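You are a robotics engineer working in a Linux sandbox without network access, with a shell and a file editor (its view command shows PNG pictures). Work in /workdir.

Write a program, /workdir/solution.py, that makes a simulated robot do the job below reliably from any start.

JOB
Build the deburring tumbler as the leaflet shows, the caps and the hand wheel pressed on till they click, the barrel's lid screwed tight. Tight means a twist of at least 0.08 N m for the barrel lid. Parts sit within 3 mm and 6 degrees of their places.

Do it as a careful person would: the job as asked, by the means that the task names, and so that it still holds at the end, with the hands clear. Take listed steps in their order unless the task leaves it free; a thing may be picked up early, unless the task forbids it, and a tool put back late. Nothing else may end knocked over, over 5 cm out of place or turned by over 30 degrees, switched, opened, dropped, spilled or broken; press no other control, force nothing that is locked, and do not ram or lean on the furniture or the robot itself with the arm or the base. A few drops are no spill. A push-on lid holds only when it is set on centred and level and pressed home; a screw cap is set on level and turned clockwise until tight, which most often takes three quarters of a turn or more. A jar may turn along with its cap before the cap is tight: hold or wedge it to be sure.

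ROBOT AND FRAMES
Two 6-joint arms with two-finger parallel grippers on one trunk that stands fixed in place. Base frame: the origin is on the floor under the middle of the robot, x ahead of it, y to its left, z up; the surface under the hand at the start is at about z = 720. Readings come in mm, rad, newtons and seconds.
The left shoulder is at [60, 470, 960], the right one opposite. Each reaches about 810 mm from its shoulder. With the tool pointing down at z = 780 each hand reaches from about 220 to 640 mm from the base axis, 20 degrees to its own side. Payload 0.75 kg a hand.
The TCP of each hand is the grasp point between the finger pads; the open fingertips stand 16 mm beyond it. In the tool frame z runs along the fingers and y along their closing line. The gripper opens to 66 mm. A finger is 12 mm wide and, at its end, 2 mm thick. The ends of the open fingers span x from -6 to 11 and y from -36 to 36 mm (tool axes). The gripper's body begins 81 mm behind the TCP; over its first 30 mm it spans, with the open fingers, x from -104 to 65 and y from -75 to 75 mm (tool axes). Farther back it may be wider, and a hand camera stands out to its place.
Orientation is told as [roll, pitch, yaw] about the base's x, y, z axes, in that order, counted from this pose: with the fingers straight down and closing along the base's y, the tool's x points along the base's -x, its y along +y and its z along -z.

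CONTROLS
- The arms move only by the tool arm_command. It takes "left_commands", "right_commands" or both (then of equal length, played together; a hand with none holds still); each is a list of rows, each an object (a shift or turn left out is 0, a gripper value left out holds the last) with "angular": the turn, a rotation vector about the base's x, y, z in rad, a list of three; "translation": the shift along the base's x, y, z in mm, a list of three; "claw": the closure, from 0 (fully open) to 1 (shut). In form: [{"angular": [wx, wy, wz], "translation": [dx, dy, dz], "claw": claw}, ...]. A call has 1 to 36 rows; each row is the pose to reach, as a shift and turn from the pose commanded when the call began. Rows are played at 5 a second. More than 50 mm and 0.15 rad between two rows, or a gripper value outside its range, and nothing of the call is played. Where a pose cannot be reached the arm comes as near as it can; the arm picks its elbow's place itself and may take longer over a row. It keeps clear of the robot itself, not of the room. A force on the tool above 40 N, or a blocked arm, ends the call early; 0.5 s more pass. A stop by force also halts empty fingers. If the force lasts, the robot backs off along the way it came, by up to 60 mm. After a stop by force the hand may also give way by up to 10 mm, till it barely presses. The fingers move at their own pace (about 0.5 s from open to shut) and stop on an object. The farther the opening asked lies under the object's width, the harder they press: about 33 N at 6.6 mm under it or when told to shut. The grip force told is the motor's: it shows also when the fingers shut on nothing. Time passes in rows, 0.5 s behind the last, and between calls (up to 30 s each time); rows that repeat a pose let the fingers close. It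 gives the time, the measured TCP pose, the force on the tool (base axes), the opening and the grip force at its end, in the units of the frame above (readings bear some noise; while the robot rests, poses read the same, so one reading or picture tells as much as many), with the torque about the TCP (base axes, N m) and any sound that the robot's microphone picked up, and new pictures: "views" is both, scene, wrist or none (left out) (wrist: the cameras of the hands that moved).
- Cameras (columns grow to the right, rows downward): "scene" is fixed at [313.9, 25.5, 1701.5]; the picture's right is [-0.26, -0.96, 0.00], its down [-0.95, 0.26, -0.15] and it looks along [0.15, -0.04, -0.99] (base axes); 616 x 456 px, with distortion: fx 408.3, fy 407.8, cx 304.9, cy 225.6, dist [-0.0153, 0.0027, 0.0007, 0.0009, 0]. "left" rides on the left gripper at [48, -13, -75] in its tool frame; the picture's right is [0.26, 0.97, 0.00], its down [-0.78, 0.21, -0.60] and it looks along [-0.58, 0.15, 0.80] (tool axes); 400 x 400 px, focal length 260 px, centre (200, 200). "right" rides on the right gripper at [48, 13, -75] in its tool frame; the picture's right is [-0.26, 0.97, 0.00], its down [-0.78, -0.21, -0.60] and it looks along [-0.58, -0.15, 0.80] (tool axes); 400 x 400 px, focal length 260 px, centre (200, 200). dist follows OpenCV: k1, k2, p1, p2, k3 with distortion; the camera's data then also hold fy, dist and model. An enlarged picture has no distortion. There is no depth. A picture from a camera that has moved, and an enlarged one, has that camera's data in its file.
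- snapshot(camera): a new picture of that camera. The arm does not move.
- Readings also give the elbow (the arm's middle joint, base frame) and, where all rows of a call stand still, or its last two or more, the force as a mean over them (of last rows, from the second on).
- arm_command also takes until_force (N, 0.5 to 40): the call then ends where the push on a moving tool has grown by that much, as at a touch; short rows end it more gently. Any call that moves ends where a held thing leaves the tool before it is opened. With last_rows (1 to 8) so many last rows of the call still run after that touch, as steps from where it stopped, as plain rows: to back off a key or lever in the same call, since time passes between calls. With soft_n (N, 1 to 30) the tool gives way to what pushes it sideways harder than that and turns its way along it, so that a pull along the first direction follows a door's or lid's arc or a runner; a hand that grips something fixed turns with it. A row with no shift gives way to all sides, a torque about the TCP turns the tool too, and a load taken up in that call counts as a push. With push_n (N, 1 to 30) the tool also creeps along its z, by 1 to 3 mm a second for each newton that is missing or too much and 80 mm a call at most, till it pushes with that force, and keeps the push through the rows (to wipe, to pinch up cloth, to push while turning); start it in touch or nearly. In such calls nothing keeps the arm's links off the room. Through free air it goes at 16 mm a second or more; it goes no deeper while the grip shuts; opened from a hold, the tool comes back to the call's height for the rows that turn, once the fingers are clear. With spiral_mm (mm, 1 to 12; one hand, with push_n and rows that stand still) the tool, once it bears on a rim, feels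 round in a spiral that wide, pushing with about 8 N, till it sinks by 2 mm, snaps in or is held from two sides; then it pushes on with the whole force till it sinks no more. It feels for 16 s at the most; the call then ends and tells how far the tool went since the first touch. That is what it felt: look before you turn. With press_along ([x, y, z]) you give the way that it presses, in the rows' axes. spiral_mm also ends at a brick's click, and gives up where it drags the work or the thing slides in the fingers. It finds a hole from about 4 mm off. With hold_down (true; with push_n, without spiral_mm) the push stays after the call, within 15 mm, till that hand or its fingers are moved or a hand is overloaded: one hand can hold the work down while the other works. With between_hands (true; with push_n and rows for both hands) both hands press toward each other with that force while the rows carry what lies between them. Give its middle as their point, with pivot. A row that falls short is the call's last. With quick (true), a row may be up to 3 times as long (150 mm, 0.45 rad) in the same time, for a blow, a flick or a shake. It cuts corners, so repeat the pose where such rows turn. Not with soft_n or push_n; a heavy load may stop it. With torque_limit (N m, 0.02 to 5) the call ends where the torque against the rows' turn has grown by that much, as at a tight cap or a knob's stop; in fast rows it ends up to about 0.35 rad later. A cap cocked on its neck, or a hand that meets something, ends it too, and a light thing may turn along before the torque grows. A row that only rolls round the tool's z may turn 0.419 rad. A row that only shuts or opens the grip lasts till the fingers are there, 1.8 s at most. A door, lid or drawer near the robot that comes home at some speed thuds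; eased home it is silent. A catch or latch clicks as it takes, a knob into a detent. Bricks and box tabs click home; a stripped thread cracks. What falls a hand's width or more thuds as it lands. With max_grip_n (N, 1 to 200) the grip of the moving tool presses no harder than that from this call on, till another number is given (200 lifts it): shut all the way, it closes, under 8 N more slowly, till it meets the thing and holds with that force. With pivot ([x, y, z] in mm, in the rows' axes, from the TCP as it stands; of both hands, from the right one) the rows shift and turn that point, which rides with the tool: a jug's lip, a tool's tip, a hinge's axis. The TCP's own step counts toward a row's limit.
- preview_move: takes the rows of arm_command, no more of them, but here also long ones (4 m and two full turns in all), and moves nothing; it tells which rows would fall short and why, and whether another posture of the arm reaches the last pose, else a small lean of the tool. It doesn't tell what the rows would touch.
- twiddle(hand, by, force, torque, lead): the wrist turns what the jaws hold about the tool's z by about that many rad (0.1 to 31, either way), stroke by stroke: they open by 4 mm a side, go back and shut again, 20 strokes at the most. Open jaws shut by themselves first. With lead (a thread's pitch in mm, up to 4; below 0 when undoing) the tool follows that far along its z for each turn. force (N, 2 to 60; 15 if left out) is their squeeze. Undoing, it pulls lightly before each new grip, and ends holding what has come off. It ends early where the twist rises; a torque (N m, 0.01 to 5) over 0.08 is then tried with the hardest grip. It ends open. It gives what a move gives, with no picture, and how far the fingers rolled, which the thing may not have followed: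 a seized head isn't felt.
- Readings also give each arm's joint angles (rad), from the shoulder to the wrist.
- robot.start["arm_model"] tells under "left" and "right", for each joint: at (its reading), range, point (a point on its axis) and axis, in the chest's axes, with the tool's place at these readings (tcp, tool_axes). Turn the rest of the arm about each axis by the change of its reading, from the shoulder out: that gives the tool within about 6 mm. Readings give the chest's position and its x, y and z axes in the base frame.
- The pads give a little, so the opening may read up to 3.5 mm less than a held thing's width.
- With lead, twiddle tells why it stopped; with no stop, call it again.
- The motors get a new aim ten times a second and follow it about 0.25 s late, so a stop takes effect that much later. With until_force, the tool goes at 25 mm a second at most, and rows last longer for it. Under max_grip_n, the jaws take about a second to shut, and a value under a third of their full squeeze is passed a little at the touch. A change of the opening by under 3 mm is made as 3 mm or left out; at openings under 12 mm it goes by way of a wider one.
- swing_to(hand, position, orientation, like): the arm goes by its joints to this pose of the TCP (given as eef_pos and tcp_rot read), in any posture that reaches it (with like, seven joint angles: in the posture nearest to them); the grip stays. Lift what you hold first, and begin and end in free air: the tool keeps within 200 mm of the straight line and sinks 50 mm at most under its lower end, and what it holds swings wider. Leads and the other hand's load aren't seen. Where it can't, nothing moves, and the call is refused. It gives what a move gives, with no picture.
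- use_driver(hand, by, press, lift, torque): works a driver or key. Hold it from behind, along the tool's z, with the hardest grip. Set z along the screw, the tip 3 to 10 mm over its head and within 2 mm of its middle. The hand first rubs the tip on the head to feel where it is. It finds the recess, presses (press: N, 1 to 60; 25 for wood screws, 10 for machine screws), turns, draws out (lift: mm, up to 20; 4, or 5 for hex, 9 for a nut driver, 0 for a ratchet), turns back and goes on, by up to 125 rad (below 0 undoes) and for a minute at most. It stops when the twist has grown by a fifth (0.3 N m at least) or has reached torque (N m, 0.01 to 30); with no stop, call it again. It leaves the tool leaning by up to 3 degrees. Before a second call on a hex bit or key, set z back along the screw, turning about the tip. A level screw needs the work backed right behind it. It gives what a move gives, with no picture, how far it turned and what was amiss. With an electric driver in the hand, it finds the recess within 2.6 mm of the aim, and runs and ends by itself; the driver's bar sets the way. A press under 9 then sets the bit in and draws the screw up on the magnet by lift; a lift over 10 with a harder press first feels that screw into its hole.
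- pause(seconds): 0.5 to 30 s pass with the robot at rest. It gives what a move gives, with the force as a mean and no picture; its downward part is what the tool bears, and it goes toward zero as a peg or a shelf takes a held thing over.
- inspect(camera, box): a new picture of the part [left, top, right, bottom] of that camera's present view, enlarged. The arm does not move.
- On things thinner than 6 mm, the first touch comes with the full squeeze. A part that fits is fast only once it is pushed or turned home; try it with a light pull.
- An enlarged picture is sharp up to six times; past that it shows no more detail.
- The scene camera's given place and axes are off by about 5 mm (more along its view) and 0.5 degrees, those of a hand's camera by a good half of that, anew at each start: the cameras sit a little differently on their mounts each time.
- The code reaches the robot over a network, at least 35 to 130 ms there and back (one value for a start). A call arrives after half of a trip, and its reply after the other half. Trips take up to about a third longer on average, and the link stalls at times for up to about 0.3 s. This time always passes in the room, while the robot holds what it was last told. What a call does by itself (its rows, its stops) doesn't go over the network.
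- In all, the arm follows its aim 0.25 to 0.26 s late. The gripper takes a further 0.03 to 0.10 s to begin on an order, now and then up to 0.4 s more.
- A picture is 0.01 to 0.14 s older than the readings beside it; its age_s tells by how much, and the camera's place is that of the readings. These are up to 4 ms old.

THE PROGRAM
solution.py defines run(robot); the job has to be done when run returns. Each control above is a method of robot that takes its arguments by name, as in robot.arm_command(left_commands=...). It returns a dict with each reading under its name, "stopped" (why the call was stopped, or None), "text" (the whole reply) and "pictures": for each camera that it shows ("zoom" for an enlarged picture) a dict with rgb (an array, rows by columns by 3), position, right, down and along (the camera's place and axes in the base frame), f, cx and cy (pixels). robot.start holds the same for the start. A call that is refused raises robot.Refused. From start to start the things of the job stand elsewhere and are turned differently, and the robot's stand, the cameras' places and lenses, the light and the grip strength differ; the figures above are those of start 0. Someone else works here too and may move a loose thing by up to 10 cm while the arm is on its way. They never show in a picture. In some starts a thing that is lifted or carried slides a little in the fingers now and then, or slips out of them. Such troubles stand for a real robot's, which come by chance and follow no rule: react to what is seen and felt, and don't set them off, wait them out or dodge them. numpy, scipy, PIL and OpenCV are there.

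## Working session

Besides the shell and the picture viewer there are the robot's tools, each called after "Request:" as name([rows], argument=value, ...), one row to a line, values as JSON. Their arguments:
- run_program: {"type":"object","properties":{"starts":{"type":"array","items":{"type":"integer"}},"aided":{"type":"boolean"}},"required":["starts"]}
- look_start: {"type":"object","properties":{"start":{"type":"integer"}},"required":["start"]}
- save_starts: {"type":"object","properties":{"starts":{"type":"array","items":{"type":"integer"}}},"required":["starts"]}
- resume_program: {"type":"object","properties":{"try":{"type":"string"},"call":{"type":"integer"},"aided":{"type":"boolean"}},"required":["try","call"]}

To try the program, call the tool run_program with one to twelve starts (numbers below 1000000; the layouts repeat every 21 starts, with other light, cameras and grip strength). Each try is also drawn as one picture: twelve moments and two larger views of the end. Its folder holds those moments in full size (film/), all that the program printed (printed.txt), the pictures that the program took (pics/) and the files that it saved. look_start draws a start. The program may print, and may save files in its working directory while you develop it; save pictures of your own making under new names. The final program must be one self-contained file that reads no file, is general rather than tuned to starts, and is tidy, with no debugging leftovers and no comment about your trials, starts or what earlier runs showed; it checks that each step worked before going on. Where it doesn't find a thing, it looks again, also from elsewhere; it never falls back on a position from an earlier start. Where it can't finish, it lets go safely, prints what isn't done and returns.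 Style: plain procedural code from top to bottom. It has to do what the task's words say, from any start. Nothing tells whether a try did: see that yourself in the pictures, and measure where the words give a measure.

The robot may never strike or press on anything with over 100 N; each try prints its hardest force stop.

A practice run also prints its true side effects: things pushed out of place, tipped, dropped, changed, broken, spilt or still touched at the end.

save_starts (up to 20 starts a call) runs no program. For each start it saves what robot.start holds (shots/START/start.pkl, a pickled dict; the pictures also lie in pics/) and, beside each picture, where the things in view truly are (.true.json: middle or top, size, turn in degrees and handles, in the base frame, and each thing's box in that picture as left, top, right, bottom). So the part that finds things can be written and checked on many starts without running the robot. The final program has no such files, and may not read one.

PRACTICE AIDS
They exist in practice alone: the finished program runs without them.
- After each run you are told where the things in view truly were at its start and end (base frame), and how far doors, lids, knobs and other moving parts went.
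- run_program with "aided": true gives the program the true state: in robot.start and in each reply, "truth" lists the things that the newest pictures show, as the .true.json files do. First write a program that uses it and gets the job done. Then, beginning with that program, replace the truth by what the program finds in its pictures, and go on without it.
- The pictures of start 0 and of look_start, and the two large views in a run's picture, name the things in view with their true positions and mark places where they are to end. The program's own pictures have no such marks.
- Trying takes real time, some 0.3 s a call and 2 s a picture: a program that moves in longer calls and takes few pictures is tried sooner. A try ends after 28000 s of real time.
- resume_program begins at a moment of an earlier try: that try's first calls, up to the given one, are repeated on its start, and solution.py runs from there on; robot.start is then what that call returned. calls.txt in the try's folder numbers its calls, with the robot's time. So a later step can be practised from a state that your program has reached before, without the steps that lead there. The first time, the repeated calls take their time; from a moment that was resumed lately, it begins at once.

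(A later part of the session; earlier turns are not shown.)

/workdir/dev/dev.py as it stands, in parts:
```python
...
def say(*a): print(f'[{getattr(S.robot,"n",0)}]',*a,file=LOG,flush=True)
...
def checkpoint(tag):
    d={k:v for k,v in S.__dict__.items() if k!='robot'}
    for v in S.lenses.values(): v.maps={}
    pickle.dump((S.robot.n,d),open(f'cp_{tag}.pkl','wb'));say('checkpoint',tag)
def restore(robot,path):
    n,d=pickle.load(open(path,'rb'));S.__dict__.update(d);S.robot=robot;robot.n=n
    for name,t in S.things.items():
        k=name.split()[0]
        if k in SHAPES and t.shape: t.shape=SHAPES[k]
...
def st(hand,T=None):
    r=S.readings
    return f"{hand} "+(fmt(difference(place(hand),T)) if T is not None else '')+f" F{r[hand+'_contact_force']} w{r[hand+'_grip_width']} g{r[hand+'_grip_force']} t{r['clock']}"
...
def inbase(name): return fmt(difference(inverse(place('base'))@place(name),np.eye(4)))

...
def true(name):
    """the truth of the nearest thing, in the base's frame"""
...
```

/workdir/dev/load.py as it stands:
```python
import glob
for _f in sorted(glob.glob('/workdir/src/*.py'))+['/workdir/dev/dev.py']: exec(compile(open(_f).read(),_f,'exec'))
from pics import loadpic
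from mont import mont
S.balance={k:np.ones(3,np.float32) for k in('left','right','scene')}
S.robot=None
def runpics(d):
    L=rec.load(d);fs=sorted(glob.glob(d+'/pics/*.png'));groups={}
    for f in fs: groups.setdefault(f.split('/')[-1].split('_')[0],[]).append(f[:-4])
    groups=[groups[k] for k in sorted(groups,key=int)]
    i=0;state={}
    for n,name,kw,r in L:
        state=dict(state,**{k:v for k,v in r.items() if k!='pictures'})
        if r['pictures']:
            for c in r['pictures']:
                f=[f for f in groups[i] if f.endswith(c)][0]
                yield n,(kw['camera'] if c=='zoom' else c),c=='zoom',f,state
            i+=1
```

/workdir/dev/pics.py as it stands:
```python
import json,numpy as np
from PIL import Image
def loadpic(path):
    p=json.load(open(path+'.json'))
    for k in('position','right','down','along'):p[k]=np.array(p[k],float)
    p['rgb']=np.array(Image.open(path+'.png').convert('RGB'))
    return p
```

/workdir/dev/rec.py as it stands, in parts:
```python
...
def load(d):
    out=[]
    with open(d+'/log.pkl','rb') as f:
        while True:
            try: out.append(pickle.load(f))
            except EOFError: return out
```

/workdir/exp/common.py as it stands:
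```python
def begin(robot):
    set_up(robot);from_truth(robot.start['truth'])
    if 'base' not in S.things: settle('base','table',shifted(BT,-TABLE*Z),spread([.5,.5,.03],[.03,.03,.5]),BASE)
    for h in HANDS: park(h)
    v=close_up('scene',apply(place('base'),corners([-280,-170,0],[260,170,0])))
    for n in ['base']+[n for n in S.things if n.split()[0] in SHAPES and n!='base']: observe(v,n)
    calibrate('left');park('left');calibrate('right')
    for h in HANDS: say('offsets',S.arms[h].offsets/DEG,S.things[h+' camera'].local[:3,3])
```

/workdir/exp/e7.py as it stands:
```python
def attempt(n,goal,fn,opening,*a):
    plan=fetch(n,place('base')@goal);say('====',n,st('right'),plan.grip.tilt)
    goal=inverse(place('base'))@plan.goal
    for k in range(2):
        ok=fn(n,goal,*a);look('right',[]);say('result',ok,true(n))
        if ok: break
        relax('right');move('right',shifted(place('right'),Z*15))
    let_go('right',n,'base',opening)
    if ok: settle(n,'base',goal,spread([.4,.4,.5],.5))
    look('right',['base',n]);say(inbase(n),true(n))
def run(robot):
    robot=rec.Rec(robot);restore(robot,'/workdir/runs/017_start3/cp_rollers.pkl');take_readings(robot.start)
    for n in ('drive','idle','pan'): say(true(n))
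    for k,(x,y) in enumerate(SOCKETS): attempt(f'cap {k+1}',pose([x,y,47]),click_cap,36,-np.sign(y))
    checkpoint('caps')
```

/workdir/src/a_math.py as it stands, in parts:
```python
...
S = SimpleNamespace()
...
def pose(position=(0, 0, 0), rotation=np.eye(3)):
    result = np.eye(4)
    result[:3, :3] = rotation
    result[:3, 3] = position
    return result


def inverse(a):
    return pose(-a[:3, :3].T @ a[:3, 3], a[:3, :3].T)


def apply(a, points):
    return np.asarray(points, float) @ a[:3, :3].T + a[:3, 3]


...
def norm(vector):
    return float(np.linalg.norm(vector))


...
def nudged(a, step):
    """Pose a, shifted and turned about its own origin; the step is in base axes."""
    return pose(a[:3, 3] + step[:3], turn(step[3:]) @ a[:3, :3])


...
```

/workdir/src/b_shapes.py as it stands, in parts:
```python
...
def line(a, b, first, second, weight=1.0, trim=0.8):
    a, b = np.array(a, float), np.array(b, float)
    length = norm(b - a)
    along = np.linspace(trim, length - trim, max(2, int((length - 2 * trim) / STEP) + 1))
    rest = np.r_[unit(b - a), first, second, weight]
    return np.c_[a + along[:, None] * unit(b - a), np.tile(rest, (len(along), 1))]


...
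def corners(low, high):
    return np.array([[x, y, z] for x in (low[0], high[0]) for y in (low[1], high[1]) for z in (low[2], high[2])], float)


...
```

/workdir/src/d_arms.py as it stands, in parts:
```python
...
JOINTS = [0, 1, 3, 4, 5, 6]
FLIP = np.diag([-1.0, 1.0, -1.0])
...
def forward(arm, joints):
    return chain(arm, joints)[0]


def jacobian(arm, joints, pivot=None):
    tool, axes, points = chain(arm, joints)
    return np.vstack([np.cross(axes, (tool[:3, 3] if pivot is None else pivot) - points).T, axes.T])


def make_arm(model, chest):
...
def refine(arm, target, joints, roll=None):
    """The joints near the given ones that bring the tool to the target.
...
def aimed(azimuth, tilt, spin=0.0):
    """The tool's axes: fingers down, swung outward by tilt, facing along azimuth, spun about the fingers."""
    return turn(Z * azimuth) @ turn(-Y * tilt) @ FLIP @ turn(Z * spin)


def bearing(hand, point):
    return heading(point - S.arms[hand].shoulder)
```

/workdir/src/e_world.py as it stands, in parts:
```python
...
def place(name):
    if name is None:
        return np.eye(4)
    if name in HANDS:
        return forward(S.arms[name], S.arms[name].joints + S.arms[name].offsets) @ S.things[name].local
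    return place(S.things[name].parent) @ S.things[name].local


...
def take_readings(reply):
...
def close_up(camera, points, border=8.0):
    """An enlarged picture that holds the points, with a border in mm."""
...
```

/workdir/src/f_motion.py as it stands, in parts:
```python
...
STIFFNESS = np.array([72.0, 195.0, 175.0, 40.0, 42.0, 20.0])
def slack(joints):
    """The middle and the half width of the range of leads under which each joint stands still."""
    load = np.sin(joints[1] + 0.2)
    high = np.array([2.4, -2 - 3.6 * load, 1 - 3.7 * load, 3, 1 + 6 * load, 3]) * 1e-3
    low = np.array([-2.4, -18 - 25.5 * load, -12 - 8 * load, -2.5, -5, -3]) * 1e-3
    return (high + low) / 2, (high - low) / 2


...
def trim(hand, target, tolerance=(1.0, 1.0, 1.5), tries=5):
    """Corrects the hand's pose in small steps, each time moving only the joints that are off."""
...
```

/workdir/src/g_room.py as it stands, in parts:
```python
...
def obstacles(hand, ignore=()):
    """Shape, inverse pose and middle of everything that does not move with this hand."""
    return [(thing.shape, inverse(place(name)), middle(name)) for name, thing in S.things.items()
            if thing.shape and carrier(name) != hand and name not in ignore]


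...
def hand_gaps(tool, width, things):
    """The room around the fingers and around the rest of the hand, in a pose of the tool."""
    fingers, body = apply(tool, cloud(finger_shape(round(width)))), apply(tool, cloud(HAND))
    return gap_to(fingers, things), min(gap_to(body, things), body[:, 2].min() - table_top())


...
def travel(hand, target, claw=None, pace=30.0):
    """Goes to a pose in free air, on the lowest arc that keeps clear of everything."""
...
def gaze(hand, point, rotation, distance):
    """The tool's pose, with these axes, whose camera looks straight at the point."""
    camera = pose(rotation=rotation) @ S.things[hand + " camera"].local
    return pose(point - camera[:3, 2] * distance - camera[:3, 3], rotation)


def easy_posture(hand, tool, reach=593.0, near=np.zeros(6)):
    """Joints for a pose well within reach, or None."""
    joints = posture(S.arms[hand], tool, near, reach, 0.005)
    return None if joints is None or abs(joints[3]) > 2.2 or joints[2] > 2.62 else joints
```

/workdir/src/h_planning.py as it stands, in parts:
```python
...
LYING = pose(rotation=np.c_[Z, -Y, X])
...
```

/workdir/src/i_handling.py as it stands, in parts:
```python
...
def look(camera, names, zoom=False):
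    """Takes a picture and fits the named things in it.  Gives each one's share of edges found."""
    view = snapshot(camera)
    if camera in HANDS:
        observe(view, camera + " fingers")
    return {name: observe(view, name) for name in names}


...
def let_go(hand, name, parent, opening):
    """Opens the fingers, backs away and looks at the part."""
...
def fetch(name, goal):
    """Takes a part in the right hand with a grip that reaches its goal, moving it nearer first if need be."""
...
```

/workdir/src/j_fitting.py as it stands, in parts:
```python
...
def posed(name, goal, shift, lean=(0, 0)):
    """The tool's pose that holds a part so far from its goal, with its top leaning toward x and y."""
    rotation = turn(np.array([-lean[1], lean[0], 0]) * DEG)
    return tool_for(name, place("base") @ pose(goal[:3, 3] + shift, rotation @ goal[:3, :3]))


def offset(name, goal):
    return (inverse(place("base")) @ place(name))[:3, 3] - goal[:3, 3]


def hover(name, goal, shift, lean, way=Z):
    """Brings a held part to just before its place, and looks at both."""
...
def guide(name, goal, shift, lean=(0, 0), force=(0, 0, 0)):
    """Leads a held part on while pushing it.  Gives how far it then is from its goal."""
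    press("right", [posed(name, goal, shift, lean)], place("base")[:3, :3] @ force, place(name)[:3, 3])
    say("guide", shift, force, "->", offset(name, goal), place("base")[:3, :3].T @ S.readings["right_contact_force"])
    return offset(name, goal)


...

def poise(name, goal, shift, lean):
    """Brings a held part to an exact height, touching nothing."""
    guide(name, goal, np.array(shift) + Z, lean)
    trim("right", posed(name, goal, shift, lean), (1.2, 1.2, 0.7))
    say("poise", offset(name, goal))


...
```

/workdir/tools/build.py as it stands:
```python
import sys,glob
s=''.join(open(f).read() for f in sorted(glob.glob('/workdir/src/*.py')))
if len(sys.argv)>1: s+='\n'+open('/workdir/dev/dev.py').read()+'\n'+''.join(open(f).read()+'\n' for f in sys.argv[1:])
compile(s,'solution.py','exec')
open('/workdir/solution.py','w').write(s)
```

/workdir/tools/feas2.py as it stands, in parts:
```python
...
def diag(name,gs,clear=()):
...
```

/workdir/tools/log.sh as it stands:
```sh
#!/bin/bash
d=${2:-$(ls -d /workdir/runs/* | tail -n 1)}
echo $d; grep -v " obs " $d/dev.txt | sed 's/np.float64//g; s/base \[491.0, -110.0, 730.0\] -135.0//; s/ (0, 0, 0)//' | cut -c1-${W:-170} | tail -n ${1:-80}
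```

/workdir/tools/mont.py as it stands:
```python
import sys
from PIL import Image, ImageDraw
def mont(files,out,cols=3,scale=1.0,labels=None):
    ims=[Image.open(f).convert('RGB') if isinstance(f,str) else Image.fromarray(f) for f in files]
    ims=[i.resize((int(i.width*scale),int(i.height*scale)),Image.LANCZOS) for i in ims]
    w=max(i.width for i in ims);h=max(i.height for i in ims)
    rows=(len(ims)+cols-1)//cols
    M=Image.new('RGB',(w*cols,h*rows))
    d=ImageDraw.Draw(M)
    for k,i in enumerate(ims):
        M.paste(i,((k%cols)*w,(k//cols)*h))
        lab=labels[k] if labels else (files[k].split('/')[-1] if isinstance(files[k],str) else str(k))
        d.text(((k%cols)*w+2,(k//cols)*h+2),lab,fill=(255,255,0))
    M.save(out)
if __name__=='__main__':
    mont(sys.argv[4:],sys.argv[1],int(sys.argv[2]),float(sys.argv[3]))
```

```bash
cd /workdir && cat > tools/slack2.py <<'E'
exec(open('/workdir/dev/load.py').read())
def events(d):
    L=rec.load(d);st=L[0][3]
    if 'arm_model' not in st: return []
    chest=pose(st["chest position"],Rotation.from_matrix(np.array(st["chest axes"]).T).as_matrix())
    h='right';arm=make_arm(st['arm_model'][h],chest);aim=None;q=None;out=[]
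    for n,name,kw,r in L:
        if h+'_eef_pos' not in r: continue
        told=pose(r[h+"_eef_pos"],Rotation.from_euler("xyz",r[h+"_tcp_rot"]).as_matrix()@FLIP)
        j=np.array(r[h+'_joint angles'])[JOINTS];q1=refine(arm,told,j,j[3])
        if name=='swing_to' and kw['hand']==h: aim=pose(kw['position'],Rotation.from_euler('xyz',kw['orientation']).as_matrix()@FLIP)
        if name=='arm_command' and h+'_commands' in kw and aim is not None:
            rows=[nudged(aim,np.r_[x['translation'],x['angular']]) for x in kw[h+'_commands']]
            A=[refine(arm,T,q1,q1[3]) for T in ([aim]+rows)[-4:]];aim=rows[-1]
            if r['stopped'] or 'push_n' in kw: aim=None
            else: out.append(dict(n=n,q0=q,q=q1,aim=A[-1],last=A[-1]-A[0],rows=len(rows),J=jacobian(arm,q1),F=r[h+'_contact_force']))
        q=q1
    return out
if __name__=='__main__':
  for d in sys.argv[1:]:
    E=events(d);print(d,len(E))
    for j in range(6):
        for s in (1,-1):
            v=[(e['aim'][j]-e['q'][j]-slack(e['q'])[0][j]-s*slack(e['q'])[1][j],abs(e['q'][j]-e['q0'][j])) for e in E if s*(e['q'][j]-e['q0'][j])>0.003 and s*e['last'][j]>0.001 and abs(e['q'][4])>.2]
            if len(v)<6: continue
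            v=np.array(v)*1e3;sm=v[v[:,1]<40,0];bg=v[v[:,1]>=40,0];mad=lambda x:1.48*np.median(abs(x-np.median(x))) if len(x) else 0
            print(f'  j{j+1} {s:+d} small n{len(sm):3d} med {np.median(sm) if len(sm) else 0:5.1f} sd {mad(sm):4.1f} | big n{len(bg):3d} med {np.median(bg) if len(bg) else 0:5.1f} sd {mad(bg):4.1f} | diff sd {mad(np.diff(v[:,0]))/1.41:4.1f}')
E
python3 tools/slack2.py runs/017_start3 runs/013_start1 runs/010_start7 2>&1 | tail -n 45
```

```text
runs/017_start3 177
  j1 +1 small n 14 med   0.1 sd  2.1 | big n 10 med  -0.4 sd  2.7 | diff sd  3.1
  j1 -1 small n 17 med   0.4 sd  2.2 | big n 12 med   1.0 sd  1.8 | diff sd  3.5
  j2 +1 small n 41 med  -2.5 sd  3.1 | big n 26 med  -1.3 sd  1.5 | diff sd  2.6
  j2 -1 small n  9 med   2.8 sd  9.3 | big n 25 med  -0.4 sd  3.2 | diff sd  4.8
  j3 +1 small n 29 med   1.7 sd  4.7 | big n 24 med   1.3 sd  7.2 | diff sd  3.6
  j3 -1 small n 29 med   8.6 sd  7.1 | big n 25 med   4.2 sd  2.7 | diff sd  4.5
  j4 +1 small n 23 med  -1.4 sd  4.1 | big n 11 med   0.0 sd  6.3 | diff sd  5.9
  j4 -1 small n 23 med   1.5 sd  3.2 | big n 13 med   1.0 sd  2.7 | diff sd  3.3
  j5 +1 small n 25 med  -4.1 sd  4.6 | big n 24 med  -2.4 sd  2.8 | diff sd  4.9
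  j5 -1 small n 43 med   0.3 sd  3.5 | big n 26 med  -0.0 sd  3.2 | diff sd  4.3
  j6 +1 small n 21 med  -1.5 sd  5.0 | big n 15 med  -3.5 sd  4.6 | diff sd  5.3
  j6 -1 small n 32 med   2.3 sd  4.4 | big n 17 med   1.6 sd  5.7 | diff sd  5.6
runs/013_start1 36
  j1 -1 small n  1 med  -1.1 sd  0.0 | big n  6 med   1.2 sd  2.8 | diff sd  3.9
  j2 +1 small n  3 med   1.1 sd  2.4 | big n 11 med  -0.6 sd  1.4 | diff sd  1.6
  j2 -1 small n  0 med   0.0 sd  0.0 | big n  6 med  -1.9 sd  0.8 | diff sd  1.4
  j3 +1 small n  4 med   2.3 sd  2.1 | big n  4 med   0.1 sd  2.3 | diff sd  4.0
  j3 -1 small n  5 med   2.6 sd  2.6 | big n  8 med   2.6 sd  3.8 | diff sd  1.5
  j4 +1 small n  5 med  -4.1 sd  2.5 | big n  3 med  -1.4 sd  1.0 | diff sd  3.3
  j4 -1 small n  5 med  -0.1 sd  1.0 | big n  4 med   4.1 sd  3.1 | diff sd  5.5
  j5 +1 small n  0 med   0.0 sd  0.0 | big n  8 med   0.2 sd  4.7 | diff sd  2.9
  j5 -1 small n  8 med   0.2 sd  3.8 | big n  7 med   0.8 sd  3.5 | diff sd  3.1
  j6 +1 small n  4 med  -4.2 sd  1.7 | big n  5 med  -0.2 sd  9.8 | diff sd  4.0
  j6 -1 small n  7 med   2.9 sd  3.9 | big n  3 med   2.6 sd  1.8 | diff sd  3.3
runs/010_start7 90
  j1 +1 small n 33 med   0.3 sd  1.8 | big n 13 med  -1.1 sd  2.0 | diff sd  1.8
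  j1 -1 small n 31 med  -0.5 sd  1.4 | big n 12 med   1.0 sd  1.6 | diff sd  2.1
  j2 +1 small n 27 med  -0.2 sd  2.2 | big n 20 med   0.7 sd  2.4 | diff sd  2.0
  j2 -1 small n 26 med   0.5 sd  2.9 | big n 16 med   0.5 sd  2.4 | diff sd  2.2
  j3 +1 small n 22 med   1.9 sd  4.0 | big n 21 med   1.7 sd  4.2 | diff sd  3.0
  j3 -1 small n 25 med   0.8 sd  3.8 | big n 22 med  -0.4 sd  5.8 | diff sd  5.0
  j4 +1 small n 26 med   0.5 sd  2.5 | big n 16 med  -1.1 sd  4.4 | diff sd  3.4
  j4 -1 small n 28 med  -0.9 sd  2.0 | big n 15 med   0.4 sd  3.0 | diff sd  3.6
  j5 +1 small n 26 med  -0.6 sd  3.0 | big n 17 med   1.5 sd  3.6 | diff sd  3.1
  j5 -1 small n 28 med  -1.2 sd  3.1 | big n 18 med  -2.0 sd  4.5 | diff sd  3.2
  j6 +1 small n 22 med   0.5 sd  4.7 | big n 23 med   0.3 sd  5.8 | diff sd  6.8
  j6 -1 small n 20 med  -0.1 sd  3.6 | big n 25 med   1.2 sd  3.6 | diff sd  2.8
```

```bash
cd /workdir && python3 - <<'E'
s=open('src/j_fitting.py').read()
s=s[:s.index('def poise')]+'''def poise(name, goal, shift, lean, above=0.0):
    """Brings a held part to an exact pose, by way of one a little higher."""
    guide(name, goal, np.array(shift) + Z * above, lean)
    trim("right", posed(name, goal, shift, lean), (0.8, 0.8, 0.8))
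    say("poise", offset(name, goal))


def heard(sound):
    return any(line.startswith("heard") and sound in line for line in S.readings["text"].splitlines())


def click_cap(name, goal, side):
    lean = np.array([0, 14 * side])
    hover(name, goal, np.array([0, 3.0 * side, 16]), lean)
    poise(name, goal, [0, 3 * side, 9.3], lean, 2)
    poise(name, goal, [0, -1.8 * side, 9.3], lean, 0.5)
    guide(name, goal, [0, -2 * side, 6], lean * -0.15)
    if guide(name, goal, [0, -side, 3])[2] > 7:
        return False
    poise(name, goal, [0, 0, 3.5], (0, 0))
    guide(name, goal, [0, 0, -1], force=[0, 0, -3])
    look("right", [name])
    say(true(name))
    for force in range(6, 34, 3):
        guide(name, goal, [0, 0, -1 - force / 10], force=[0, 0, -force])
        if heard("snap"):
            return True
        if norm(S.readings["right_contact_force"]) > 35:
            return False
    return False
'''
open('src/j_fitting.py','w').write(s)
E
sed -i 's/click_cap,36,-np.sign(y)/click_cap,36,np.sign(y)/; s/range(2)/range(4)/' exp/e7.py; python3 tools/build.py exp/common.py exp/e7.py
```

```text
(no output)
```

Request:
resume_program(try="017_start3", call=251, aided=true)

```text
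start 3: the program ran to its end; ended at 508 s after 138 calls; force stops 0; side effects: none; picture: runs/019_start3/film.png
truly, at the start (base frame, mm): chip pan middle [430.0, -8.0, 730.0], turned -131.0 degrees; bearing block middle [564.0, 188.0, 743.0], turned -124.0 degrees; bearing block middle [559.0, 124.0, 743.0], turned -124.0 degrees; bearing block middle [494.0, 49.0, 743.0], turned -128.0 degrees; bearing block middle [515.0, 82.0, 743.0], turned -104.0 degrees; drive roller middle [583.0, -188.0, 740.0], turned 138.0 degrees; idle roller middle [627.0, -213.0, 740.0], turned 138.0 degrees; tumbler barrel middle [668.0, -62.0, 769.0], turned 80.0 degrees; bearing cap middle [241.0, -203.0, 726.0], turned -177.0 degrees; bearing cap middle [333.0, -40.0, 726.0], turned -140.0 degrees; bearing cap middle [291.0, -82.0, 726.0], turned -125.0 degrees; bearing cap middle [335.0, -110.0, 726.0], turned -161.0 degrees; hand wheel middle [386.0, -250.0, 729.0], turned 21.0 degrees; barrel lid middle [346.0, -299.0, 727.0], turned 53.0 degrees; tumbler base middle [491.0, -110.0, 730.0], turned -135.0 degrees; roller rest middle [608.0, -196.0, 731.0], turned -132.0 degrees
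truly, at the end (base frame, mm): chip pan middle [490.0, -110.0, 740.0], turned -135.0 degrees; bearing block middle [557.0, -74.0, 753.0], turned -135.0 degrees; bearing block middle [456.0, -175.0, 753.0], turned -135.0 degrees; bearing block middle [426.0, -146.0, 753.0], turned -135.0 degrees; bearing block middle [528.0, -44.0, 753.0], turned -135.0 degrees; drive roller middle [469.0, -103.0, 767.0], turned 135.0 degrees; idle roller middle [507.0, -124.0, 767.0], turned 135.0 degrees; tumbler barrel middle [668.0, -62.0, 769.0], turned 80.0 degrees; bearing cap middle [557.0, -74.0, 773.0], turned 45.0 degrees; bearing cap middle [528.0, -44.0, 773.0], turned -135.0 degrees; bearing cap middle [456.0, -175.0, 773.0], turned -135.0 degrees; bearing cap middle [426.0, -146.0, 773.0], turned -135.0 degrees; hand wheel middle [386.0, -250.0, 729.0], turned 21.0 degrees; tumbler base middle [491.0, -110.0, 730.0], turned -135.0 degrees; roller rest middle [610.0, -198.0, 731.0], turned -132.0 degrees; leaflet middle [710.0, -328.0, 853.0], turned -135.0 degrees
```

```bash
cd /workdir && tools/log.sh 150
```

```text
/workdir/runs/019_start3
[251] TRUE drive roller [ 10.6 -21.9  47. ] yaw 135.0 tilt 90 
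[251] TRUE idle roller [-1.4 21.2 47. ] yaw 135.0 tilt 90 
[251] TRUE chip pan [ 0.7 -0.7 20. ] yaw -135.0 tilt 0 
[261] ==== cap 1 right  F[4.4, 4.4, -5.9] w29.3 g28.0 t348.4 25
[264] held True
[265] hover [ 0.07  3.65 15.63]
[266] guide [ 0.   3.  11.3] -> [0.67 2.14 9.11] [0.28 0.14 2.9 ]
[267] poise [-0.65  2.97  9.3 ]
[268] guide [ 0.  -1.8  9.8] -> [-0.51 -0.13  8.49] [-15.92   3.42  -5.71]
[273] poise [ 0.64 -0.93  9.48]
[274] guide [0, (-2.0), 6] -> [-0.06 -0.55  6.08] [-13.79   2.15  -5.2 ]
[275] guide [0, (-1.0), 3] -> [-0.45 -0.62  3.23] [ 5.45 -0.9   2.6 ]
[276] guide [0.  0.  3.5] -> [ 0.01 -0.55  2.94] [ 9.69 -1.46  0.2 ]
[276] poise [ 0.01 -0.55  2.94]
[277] guide [0, 0, -1] [0, 0, -3] -> [-1.59  0.2   2.47] [ 3.11 -0.41 10.3 ]
[278] TRUE bearing cap [-75.   21.2  55. ] yaw 45.0 tilt 2 
[279] guide [0, 0, -1.6] [0, 0, -6] -> [-1.11  0.28  1.57] [11.46 -1.52 14.9 ]
[280]    !! None ['heard: snap']
[280] guide [0, 0, -1.9] [0, 0, -9] -> [0.15 0.34 0.37] [ 7.07 -1.11 20.5 ]
[281] result True TRUE bearing cap [-73.5  21.2  53. ] yaw 45.0 tilt 0 
[285] [-72.15  21.12  47.44  -0.02  -0.08   0.03] TRUE bearing cap [-73.5  21.2  53. ] yaw 45.0 tilt 0 
[295] ==== cap 2 right  F[4.4, 8.2, -7.4] w29.3 g27.8 t393.9 20
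[298] held True
[299] hover [ 0.23 -2.47 14.95]
[300] guide [ 0.  -3.  11.3] -> [ 0.98 -1.97  7.56] [-2.69  0.13  1.9 ]
[302] poise [-0.54 -2.78  9.05]
[303] guide [0.  1.8 9.8] -> [1.97 0.1  8.38] [-11.73  -1.31  -4.  ]
[308] poise [0.13 0.61 9.57]
[309] guide [0, (2.0), 6] -> [-0.6   0.71  6.09] [ 3.4  -0.55  2.3 ]
[310] guide [0, (1.0), 3] -> [0.15 0.51 1.56] [3.6  0.37 5.  ]
[311] guide [0.  0.  3.5] -> [-0.2   0.63  1.53] [-12.52   0.17   1.5 ]
[315] poise [ 0.03 -0.27  3.95]
[316] guide [0, 0, -1] [0, 0, -3] -> [-0.63  0.09  0.92] [ 0.99  0.15 12.3 ]
[317] TRUE bearing cap [-72.8 -20.5  54. ] yaw -135.0 tilt 1 
[318]    !! None ['heard: snap']
[318] guide [0, 0, -1.6] [0, 0, -6] -> [-0.69  0.36 -0.44] [-0.22  1.06 16.8 ]
[319] result True TRUE bearing cap [-72.8 -20.5  53. ] yaw -135.0 tilt 1 
[323] [-72.1  -20.72  47.27  -0.04  -0.12   0.01] TRUE bearing cap [-72.8 -20.5  53. ] yaw -135.0 tilt 0 
[334] ==== cap 3 right  F[4.4, 6.6, -5.5] w29.3 g28.4 t438.6 15
[337] held True
[338] hover [-0.55  3.6  16.71]
[339] guide [ 0.   3.  11.3] -> [-0.33  3.2  10.03] [-1.84 -0.71  2.5 ]
[339] poise [-0.33  3.2  10.03]
[340] guide [ 0.  -1.8  9.8] -> [-0.16 -0.08  8.55] [-1.49  1.06  2.5 ]
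[342] poise [ 0.66 -1.7   9.38]
[343] guide [0, (-2.0), 6] -> [-1.12 -1.06  8.04] [-6.44  1.75 -5.  ]
[344] guide [0, (-1.0), 3] -> [-0.81 -0.74  3.38] [ 7.85 -1.88  1.7 ]
[345] guide [0.  0.  3.5] -> [-1.11 -0.1   3.9 ] [ 2.12 -0.42 -0.8 ]
[347] poise [ 0.58 -0.04  3.89]
[348] guide [0, 0, -1] [0, 0, -3] -> [-0.53 -0.2   1.68] [ 5.79 -0.12 11.8 ]
[349] TRUE bearing cap [70.7 21.2 54. ] yaw -135.0 tilt 2 
[350] guide [0, 0, -1.6] [0, 0, -6] -> [-1.16 -0.09  1.16] [ 4.17 -0.48 17.6 ]
[351]    !! None ['heard: snap']
[351] guide [0, 0, -1.9] [0, 0, -9] -> [-0.44  0.05  0.26] [-0.36  0.64 21.4 ]
[352] result True TRUE bearing cap [71.4 20.5 53. ] yaw -135.0 tilt 1 
[356] [71.67 20.89 47.32  0.06 -0.17 -0.01] TRUE bearing cap [70.7 21.2 53. ] yaw -135.0 tilt 0 
[367] ==== cap 4 right  F[3.3, 6.0, -5.7] w29.3 g28.0 t479.2 10
[370] held True
[373] hover [-1.   -2.99 17.15]
[374] guide [ 0.  -3.  11.3] -> [-0.32 -3.01 10.97] [-0.63 -1.06  2.8 ]
[375] poise [ 0.59 -3.16  8.58]
[376] guide [0.  1.8 9.8] -> [-0.33  0.59  9.79] [-4.59 -1.22 -6.  ]
[378] poise [0.1  0.81 8.78]
[379] guide [0, (2.0), 6] -> [-1.63  0.76  6.13] [ 7.   -1.32  1.5 ]
[380] guide [0, (1.0), 3] -> [-0.85  0.66  3.19] [-0.07  0.35  3.6 ]
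[381] guide [0.  0.  3.5] -> [-0.58  0.5   3.  ] [-4.31  0.06 -1.1 ]
[381] poise [-0.58  0.5   3.  ]
[382] guide [0, 0, -1] [0, 0, -3] -> [-1.59  0.01  1.46] [-0.01  0.43 13.8 ]
[383] TRUE bearing cap [ 70.  -20.5  54. ] yaw -135.0 tilt 2 
[384]    !! None ['heard: snap']
[384] guide [0, 0, -1.6] [0, 0, -6] -> [-0.76  0.18 -0.  ] [-2.76 -0.36 17.7 ]
[385] result True TRUE bearing cap [ 71.4 -20.5  53. ] yaw -135.0 tilt 1 
[389] [ 71.66 -20.86  47.35   0.01  -0.18   0.08] TRUE bearing cap [ 71.4 -20.5  53. ] yaw -135.0 tilt 0 
[389] checkpoint caps
```

```bash
cd /workdir && cat >> src/j_fitting.py <<'E'


def push_wheel(name, goal):
    lean = np.array([-12, 0])
    hover(name, goal, np.array([19, 0, 2.0]), lean, X)
    spy()
    guide(name, goal, [14, 0, 2], lean)
    spy()
    guide(name, goal, [12, 0, -1], lean, [0, 0, -1])
    spy()
    guide(name, goal, [11, 0, -1], lean / 2, [0, 0, -1])
    spy()
    guide(name, goal, [8, 0, -1], force=[0, 0, -1])
    spy()
    guide(name, goal, [4, 0, 0])
    spy()
    for force in range(0, 20, 3):
        guide(name, goal, [-force / 10, 0, 0], force=[-force, 0, 0])
        spy()
        if heard("snap"):
            return True
        if offset(name, goal)[0] < -12:
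            break
    return False
E
cat > exp/e8.py <<'E'
def spy():
    v=close_up('left',apply(place('base'),corners([-90,-21,10],[125,-21,70])),5)
    Image.fromarray(np.clip(v.image,0,255).astype(np.uint8)).save(f's{S.robot.n:04d}.jpg',quality=90)
    look('left',[]);say('  ',true('wheel'),'|',true('drive')[:60],'|',true('block 4')[:60])
def run(robot):
    robot=rec.Rec(robot);restore(robot,'/workdir/runs/019_start3/cp_caps.pkl');take_readings(robot.start)
    n='wheel';goal=pose([89,-21,47.3])@LYING
    plan=fetch(n,place('base')@goal);say('====',n,st('right'),plan.grip.tilt)
    goal=inverse(place('base'))@plan.goal
    c=apply(place('base'),[30,-21,40])
    for tilt in np.arange(1.5,0.5,-0.1):
        tool=gaze('left',c,aimed(bearing('left',c),tilt),190)
        if easy_posture('left',tool,585) is not None and min(hand_gaps(tool,66,obstacles('left')))>20: break
    say('spy tilt',tilt);travel('left',tool)
    ok=push_wheel(n,goal);look('right',[]);say('result',ok,true(n))
    let_go('right',n,'base',54)
    look('right',['base',n]);say(inbase(n),true(n));spy()
    checkpoint('wheel')
E
python3 tools/build.py exp/common.py exp/e8.py; tail -n 3 runs/019_start3/calls.txt; head -n 2 runs/019_start3/calls.txt
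```

```text
387 506.1 s arm_command
388 507.7 s arm_command
389 507.8 s snapshot
1 0.8 s swing_to
2 4.6 s arm_command
```

Request:
resume_program(try="019_start3", call=389, aided=true)

```text
start 3: the program ran to its end; ended at 558 s after 58 calls; force stops 0; side effects: none; picture: runs/020_start3/film.png
truly, at the start (base frame, mm): chip pan middle [430.0, -8.0, 730.0], turned -131.0 degrees; bearing block middle [564.0, 188.0, 743.0], turned -124.0 degrees; bearing block middle [559.0, 124.0, 743.0], turned -124.0 degrees; bearing block middle [494.0, 49.0, 743.0], turned -128.0 degrees; bearing block middle [515.0, 82.0, 743.0], turned -104.0 degrees; drive roller middle [583.0, -188.0, 740.0], turned 138.0 degrees; idle roller middle [627.0, -213.0, 740.0], turned 138.0 degrees; tumbler barrel middle [668.0, -62.0, 769.0], turned 80.0 degrees; bearing cap middle [241.0, -203.0, 726.0], turned -177.0 degrees; bearing cap middle [333.0, -40.0, 726.0], turned -140.0 degrees; bearing cap middle [291.0, -82.0, 726.0], turned -125.0 degrees; bearing cap middle [335.0, -110.0, 726.0], turned -161.0 degrees; hand wheel middle [386.0, -250.0, 729.0], turned 21.0 degrees; barrel lid middle [346.0, -299.0, 727.0], turned 53.0 degrees; tumbler base middle [491.0, -110.0, 730.0], turned -135.0 degrees; roller rest middle [608.0, -196.0, 731.0], turned -132.0 degrees
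truly, at the end (base frame, mm): chip pan middle [490.0, -110.0, 740.0], turned -135.0 degrees; bearing block middle [557.0, -73.0, 753.0], turned -134.0 degrees; bearing block middle [456.0, -175.0, 753.0], turned -135.0 degrees; bearing block middle [426.0, -146.0, 753.0], turned -135.0 degrees; bearing block middle [540.0, -31.0, 748.0], turned -136.0 degrees; drive roller middle [480.0, -92.0, 764.0], turned 151.0 degrees; idle roller middle [507.0, -124.0, 767.0], turned 135.0 degrees; tumbler barrel middle [668.0, -62.0, 769.0], turned 80.0 degrees; bearing cap middle [561.0, -69.0, 774.0], turned 46.0 degrees; bearing cap middle [564.0, 4.0, 726.0], turned 58.0 degrees; bearing cap middle [456.0, -175.0, 773.0], turned -135.0 degrees; bearing cap middle [437.0, -135.0, 774.0], turned -134.0 degrees; hand wheel middle [412.0, -160.0, 767.0], turned -85.0 degrees; barrel lid middle [346.0, -299.0, 727.0], turned 53.0 degrees; tumbler base middle [491.0, -110.0, 730.0], turned -135.0 degrees; roller rest middle [610.0, -198.0, 731.0], turned -132.0 degrees
```

```bash
cd /workdir && W=230 tools/log.sh 150
```

```text
/workdir/runs/020_start3
[399] ==== wheel right  F[7.1, 4.7, -6.1] w38.8 g27.7 t519.5 -20
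[399] spy tilt 0.8999999999999995
[403] held False
[408] hover [19.65  0.61  0.33]
[410]    TRUE hand wheel [116.7 -20.5  50. ] yaw -3.0 tilt 77  | TRUE drive roller [  9.9 -21.2  47. ] yaw 135.0 tilt 90 base | TRUE bearing block [-72.8 -20.5  33. ] yaw -134.0 tilt 0 bas
[411] guide [14, 0, 2] -> [11.95  1.03  2.6 ] [6.72 0.24 3.4 ]
[413]    TRUE hand wheel [108.9 -19.8  52. ] yaw -4.0 tilt 78  | TRUE drive roller [  8.5 -21.2  48. ] yaw 134.0 tilt 90 base | TRUE bearing block [-73.5 -21.2  33. ] yaw -135.0 tilt 1 bas
[414] guide [12, 0, -1] [0, 0, -1] -> [ 9.55  0.36 -0.33] [ 3.89 -0.06  4.6 ]
[416]    TRUE hand wheel [106.8 -20.5  49. ] yaw -4.0 tilt 78  | TRUE drive roller [  9.2 -20.5  47. ] yaw 135.0 tilt 90 base | TRUE bearing block [-72.8 -20.5  33. ] yaw -135.0 tilt 0 bas
[417] guide [11, 0, -1] [0, 0, -1] -> [ 9.59  0.24 -0.93] [-3.04  0.34  4.6 ]
[419]    TRUE hand wheel [106.8 -20.5  48. ] yaw -20.0 tilt 84  | TRUE drive roller [  9.2 -20.5  47. ] yaw 135.0 tilt 90 base | TRUE bearing block [-72.8 -20.5  33. ] yaw -135.0 tilt 0 bas
[420] guide [8, 0, -1] [0, 0, -1] -> [ 5.44  0.92 -1.08] [ 2.9  -0.48  6.5 ]
[422]    TRUE hand wheel [102.5 -20.5  47. ] yaw -45.0 tilt 90  | TRUE drive roller [  9.2 -20.5  48. ] yaw 135.0 tilt 90 base | TRUE bearing block [-72.8 -20.5  33. ] yaw -135.0 tilt 1 bas
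[423] guide [4, 0, 0] -> [0.17 1.21 3.72] [ 3.25  0.15 -7.5 ]
[425]    TRUE hand wheel [ 97.6 -19.8  52. ] yaw -45.0 tilt 90  | TRUE drive roller [  6.4 -20.5  50. ] yaw 140.0 tilt 89 base | TRUE bearing block [-74.2 -20.5  34. ] yaw -135.0 tilt 6 bas
[426] guide [0.0, 0, 0] [0, 0, 0] -> [-1.83  1.5   4.37] [10.75  0.46  2.9 ]
[428]    TRUE hand wheel [ 95.5 -19.1  52. ] yaw -46.0 tilt 90  | TRUE drive roller [  4.9 -20.5  51. ] yaw 141.0 tilt 89 base | TRUE bearing block [-75.  -21.2  34. ] yaw -135.0 tilt 9 bas
[429] guide [-0.3, 0, 0] [-3, 0, 0] -> [-4.09  1.02  4.37] [ 9.97 -0.18  2.9 ]
[431]    TRUE hand wheel [ 93.3 -19.8  52. ] yaw -46.0 tilt 90  | TRUE drive roller [  2.1 -20.5  51. ] yaw 138.0 tilt 89 base | TRUE bearing block [-76.4 -21.2  34. ] yaw -135.0 tilt 14 ba
[432] guide [-0.6, 0, 0] [-6, 0, 0] -> [-6.1   0.62  6.25] [12.8  -0.45  0.9 ]
[434]    TRUE hand wheel [ 91.2 -20.5  54. ] yaw -48.0 tilt 91  | TRUE drive roller [  0.7 -20.5  53. ] yaw 140.0 tilt 89 base | TRUE bearing block [-77.8 -21.2  35. ] yaw -135.0 tilt 17 ba
[435] guide [-0.9, 0, 0] [-9, 0, 0] -> [-8.03  0.52  8.34] [14.   -1.37  3.91]
[437]    TRUE hand wheel [ 89.8 -20.5  56. ] yaw -50.0 tilt 91  | TRUE drive roller [ -0.7 -20.5  54. ] yaw 144.0 tilt 88 base | TRUE bearing block [-78.5 -20.5  36. ] yaw -135.0 tilt 20 ba
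[438]    !! None ['heard: pop']
[438] guide [-1.2, 0, 0] [-12, 0, 0] -> [-15.01   0.25  13.25] [ 6.37 -0.97 -3.3 ]
[440]    TRUE hand wheel [ 82.  -21.2  60. ] yaw -46.0 tilt 90  | TRUE drive roller [ -9.2 -20.5  53. ] yaw 162.0 tilt 85 base | TRUE bearing block [-87.7 -21.2  28. ] yaw -135.0 tilt 88 ba
[441] result False TRUE hand wheel [ 82.  -21.2  60. ] yaw -46.0 tilt 90 
[445] [ 73.55 -21.3   60.14  -0.11  92.28  -0.02] TRUE hand wheel [ 91.2 -20.5  47. ] yaw -85.0 tilt 103 
[447]    TRUE hand wheel [ 91.2 -20.5  47. ] yaw -85.0 tilt 103  | TRUE drive roller [ -4.9 -20.5  44. ] yaw 151.0 tilt 87 base | TRUE bearing block [-90.5 -21.2  28. ] yaw -136.0 tilt 90 ba
[447] checkpoint wheel
```

```bash
cd /workdir && ls runs/020_start3/s0* && python3 tools/mont.py v/m.jpg 3 1.0 runs/020_start3/s04{09,12,21,24,33,46}.jpg && python3 -c "
from PIL import Image;print(Image.open('v/m.jpg').size)"
```

```text
runs/020_start3/s0409.jpg
runs/020_start3/s0412.jpg
runs/020_start3/s0415.jpg
runs/020_start3/s0418.jpg
runs/020_start3/s0421.jpg
runs/020_start3/s0424.jpg
runs/020_start3/s0427.jpg
runs/020_start3/s0430.jpg
runs/020_start3/s0433.jpg
runs/020_start3/s0436.jpg
runs/020_start3/s0439.jpg
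runs/020_start3/s0446.jpg
(1200, 800)
```

View /workdir/v/m.jpg

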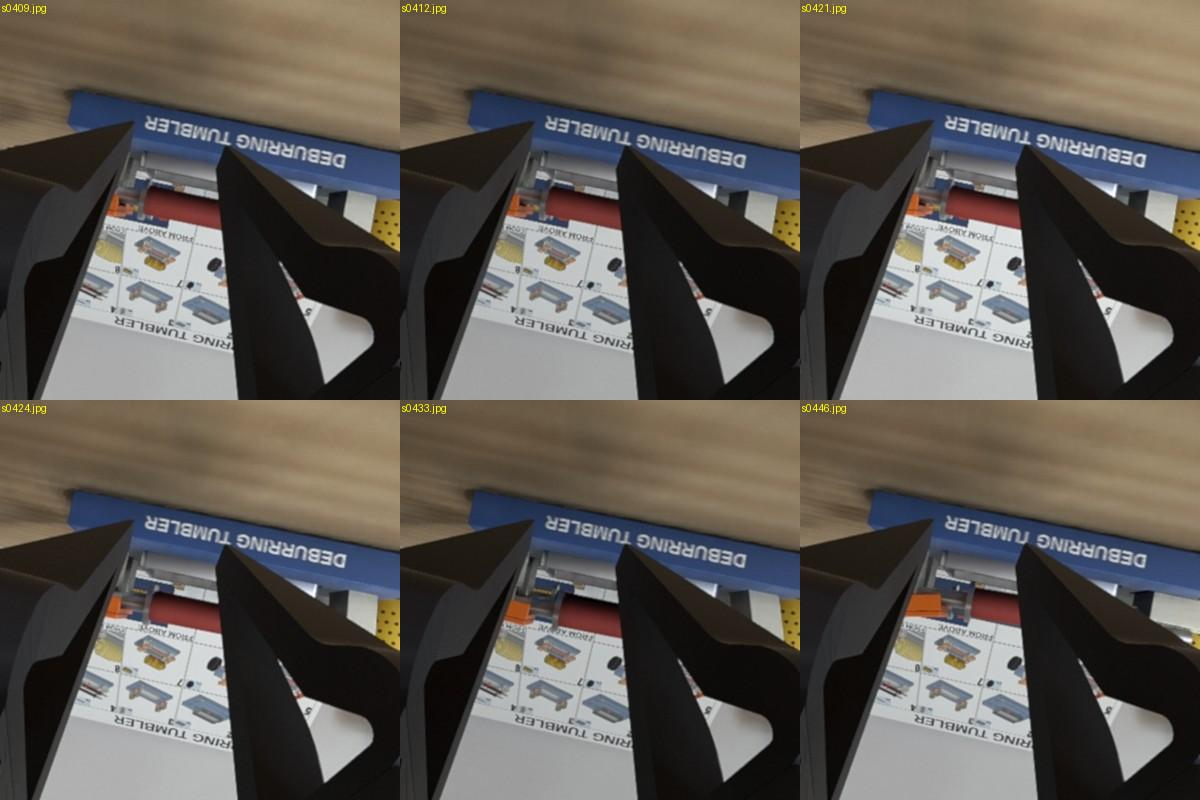

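```bash
cd /workdir && cat > /tmp/a.py <<'E'
exec(open('/workdir/dev/load.py').read())
n,d=pickle.load(open('/workdir/runs/020_start3/cp_wheel.pkl','rb'));S.__dict__.update(d)
_,d0=pickle.load(open('/workdir/runs/019_start3/cp_caps.pkl','rb'))
arm=S.arms['right'];aim=forward(arm,d0['arms']['right'].aim);q=d0['arms']['right'].joints
B=place('base')[:3,:3]
for n,name,kw,r in rec.load('/workdir/runs/020_start3'):
    if name=='arm_command' and 'right_commands' in kw:
        x=kw['right_commands'][-1];aim=nudged(aim,np.r_[x['translation'],x['angular']])
        told=pose(r["right_eef_pos"],Rotation.from_euler("xyz",r["right_tcp_rot"]).as_matrix()@FLIP)
        j=np.array(r['right_joint angles'])[JOINTS];q1=refine(arm,told,j,j[3]);a=refine(arm,aim,q1,q1[3]);c,b=slack(q1)
        print(n,'dq',((q1-q)*1e3).round(0),'lead',((a-q1)*1e3).round(0),'hi',((c+b)*1e3).round(0)[[1,2,4]],'lo',((c-b)*1e3).round(0)[[1,2,4]],'q',q1[[1,2,3,4]]);q=q1
        if n==423:
            J=jacobian(arm,q1)[:3];C=B.T@J@np.diag(1/STIFFNESS)@J.T@B/1000;print('compliance mm/N\n',C)
E
python3 /tmp/a.py; python3 tools/mont.py v/m.jpg 3 0.6 runs/020_start3/o0{396,399,403}.jpg; grep " obs " runs/020_start3/dev.txt | head
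```

```text
390 dq [-127.  200. -176.  -24.  521.   75.] lead [ -2.  -5. -11.  -0.   5.   2.] hi [-5. -2.  6.] lo [-38. -18.  -5.] q [ 0.72  1.49 -0.02  1.26]
392 dq [ 0.  2. -3. -3.  3.  1.] lead [-3. -7. -9.  2.  2.  1.] hi [-5. -2.  6.] lo [-38. -18.  -5.] q [ 0.72  1.49 -0.02  1.27]
393 dq [  3.  11.  28.   4. -40.   2.] lead [ 1. -5.  1.  4. -3. -2.] hi [-5. -2.  6.] lo [-38. -18.  -5.] q [ 0.73  1.52 -0.02  1.23]
394 dq [  0.  35.  42.   1. -78.  -1.] lead [-1. -7.  4.  3. -5. -5.] hi [-5. -2.  6.] lo [-39. -19.  -5.] q [ 0.77  1.56 -0.02  1.15]
395 dq [ 1. -1.  6.  0. -4.  1.] lead [ -1. -21.  -3.  -0.   4.  -1.] hi [-5. -2.  6.] lo [-39. -19.  -5.] q [ 0.76  1.57 -0.02  1.14]
397 dq [-0. -1.  1. -0. -0. -0.] lead [ -1. -20.  -4.  -0.   4.  -1.] hi [-5. -2.  6.] lo [-39. -19.  -5.] q [ 0.76  1.57 -0.02  1.14]
398 dq [ -1. -72.   6.   1.  55.  -0.] lead [  0. -33.  -3.  -1.  12.  -0.] hi [-5. -2.  6.] lo [-38. -18.  -5.] q [ 0.69  1.57 -0.02  1.2 ]
401 dq [   76.  -145.   903.  -128. -2116.    16.] lead [ 1. -7. -1.  2.  5.  0.] hi [-4. -2.  5.] lo [-35. -17.  -5.] q [ 0.55  2.48 -0.15 -0.92]
402 dq [  4.  10. -74.   4.  67.   7.] lead [ 4. -5. -9.  5.  3.  1.] hi [-4. -2.  5.] lo [-36. -17.  -5.] q [ 0.56  2.4  -0.14 -0.85]
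404 dq [  2.   5. -14.   9.  12.  -5.] lead [ 3. -5. -8. -1.  1. -3.] hi [-4. -2.  5.] lo [-36. -18.  -5.] q [ 0.56  2.39 -0.13 -0.84]
405 dq [ 1.  2.  3. -6. -4. -1.] lead [ -1. -22.   4.  -1.  -6.   1.] hi [-4. -2.  5.] lo [-36. -18.  -5.] q [ 0.56  2.39 -0.14 -0.84]
406 dq [ -1. -10.  -0.   1.   4.   3.] lead [  1. -28.   5.   5.  -4.  -3.] hi [-4. -2.  5.] lo [-35. -17.  -5.] q [ 0.55  2.39 -0.14 -0.84]
407 dq [-0.  7.  4.  2. -7. -1.] lead [ 0. -4.  3. -2. -1.  1.] hi [-4. -2.  5.] lo [-36. -18.  -5.] q [ 0.56  2.39 -0.14 -0.85]
408 dq [ 0.  0.  1. -0. 16.  1.] lead [ -0. -20.   1.   0.  -6.  -1.] hi [-4. -2.  5.] lo [-36. -18.  -5.] q [ 0.56  2.4  -0.14 -0.83]
411 dq [  2.   3. -23.   3.  10.  -0.] lead [  3.  -4. -11.   2.  -7.   0.] hi [-4. -2.  5.] lo [-36. -18.  -5.] q [ 0.56  2.37 -0.13 -0.82]
414 dq [  5.  12. -11.   8.   0.  -2.] lead [ -1.  -1.  -8.  -5. -12.   1.] hi [-5. -2.  5.] lo [-36. -18.  -5.] q [ 0.58  2.36 -0.12 -0.82]
417 dq [  -7.   74.   17.   -3. -194.  -12.] lead [-2. -1.  4.  3. -8. -2.] hi [-5. -2.  6.] lo [-37. -18.  -5.] q [ 0.65  2.38 -0.13 -1.01]
420 dq [  -4.   85.  -13.    1. -178.   -7.] lead [-1. -3. -8.  4. -9. -3.] hi [-5. -2.  6.] lo [-39. -18.  -5.] q [ 0.73  2.37 -0.13 -1.19]
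423 dq [  0. -15. -11.  -1.  22.   1.] lead [  3. -27. -10.   6. -10.   3.] hi [-5. -2.  6.] lo [-38. -18.  -5.] q [ 0.72  2.35 -0.13 -1.17]
compliance mm/N
 [[ 1.02  0.02 -1.14]
 [ 0.02  3.67  0.07]
 [-1.14  0.07  2.13]]
426 dq [-0. -0. -6. -0.  4.  6.] lead [  7. -14. -18.   7.  -2.  -1.] hi [-5. -2.  6.] lo [-38. -18.  -5.] q [ 0.72  2.35 -0.13 -1.17]
429 dq [ 6.  0. -7. 10.  7. -1.] lead [  2. -16. -18.  -3. -13.   1.] hi [-5. -2.  6.] lo [-38. -18.  -5.] q [ 0.72  2.34 -0.12 -1.16]
432 dq [-1.  0. -5. -4. -5. -0.] lead [  4. -18. -21.   2. -13.   1.] hi [-5. -2.  6.] lo [-38. -18.  -5.] q [ 0.72  2.34 -0.12 -1.16]
435 dq [ 2.  0. -4.  3. -6.  1.] lead [  4. -20. -24.  -1. -11.  -0.] hi [-5. -2.  6.] lo [-38. -18.  -5.] q [ 0.72  2.33 -0.12 -1.17]
438 dq [  2.  -1. -18.  -1.   0.   0.] lead [  3. -21. -13.   0. -15.  -1.] hi [-5. -2.  6.] lo [-38. -18.  -5.] q [ 0.72  2.31 -0.12 -1.17]
442 dq [-1. -1. -1. -3.  1.  2.] lead [  1. -21.  -9.   4.  -1.  -2.] hi [-5. -2.  6.] lo [-38. -18.  -5.] q [ 0.72  2.31 -0.12 -1.17]
443 dq [ 1.  1. -1.  2.  4. -1.] lead [ -0. -22.  -8.   1.  -5.  -1.] hi [-5. -2.  6.] lo [-38. -18.  -5.] q [ 0.72  2.31 -0.12 -1.16]
444 dq [-10. -58. 119. -10. -77.  -8.] lead [ -6. -32.   9.  -3.  -5.  -3.] hi [-5. -2.  6.] lo [-37. -18.  -5.] q [ 0.66  2.43 -0.13 -1.24]
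[391]   obs right 259 wheel 0.62 [-0.48  0.93  0.01  0.01  0.01 -0.04] sd [2.14 2.15 0.7  0.26 0.25 3.05]
[396]   obs right 259 wheel 0.48 [-0.1  -0.03 -0.17  0.   -0.01 -0.01] sd [0.53 0.53 0.64 0.26 0.25 2.61]
[399]   obs right 259 wheel 0.54 [-0.18 -0.13  0.36  0.07 -0.11  0.  ] sd [0.59 0.43 1.67 1.   1.41 0.45]
[403]   obs right 259 base 0.79 [ 0.72 -0.13 -1.01 -0.19 -0.05 -0.06] sd [1.01 1.05 1.03 0.27 0.27 0.27]
[403]   obs right 259 wheel 0.4 [-0. -0. -0. -0.  0. -0.] sd [0.59 0.51 1.63 1.58 1.59 0.49]
[403]   obs right 259 wheel 0.47 [-0. -0. -0. -0.  0. -0.] sd [0.97 0.92 4.67 5.18 5.22 0.53]
[445]   obs right 259 base 0.74 [ 0.11 -0.63 -0.73 -0.14 -0.03 -0.04] sd [0.93 0.98 0.94 0.26 0.26 0.27]
[445]   obs right 259 wheel 0.18 [-0. -0. -0. -0.  0. -0.] sd [1.6  1.58 4.71 5.4  5.43 1.6 ]
```

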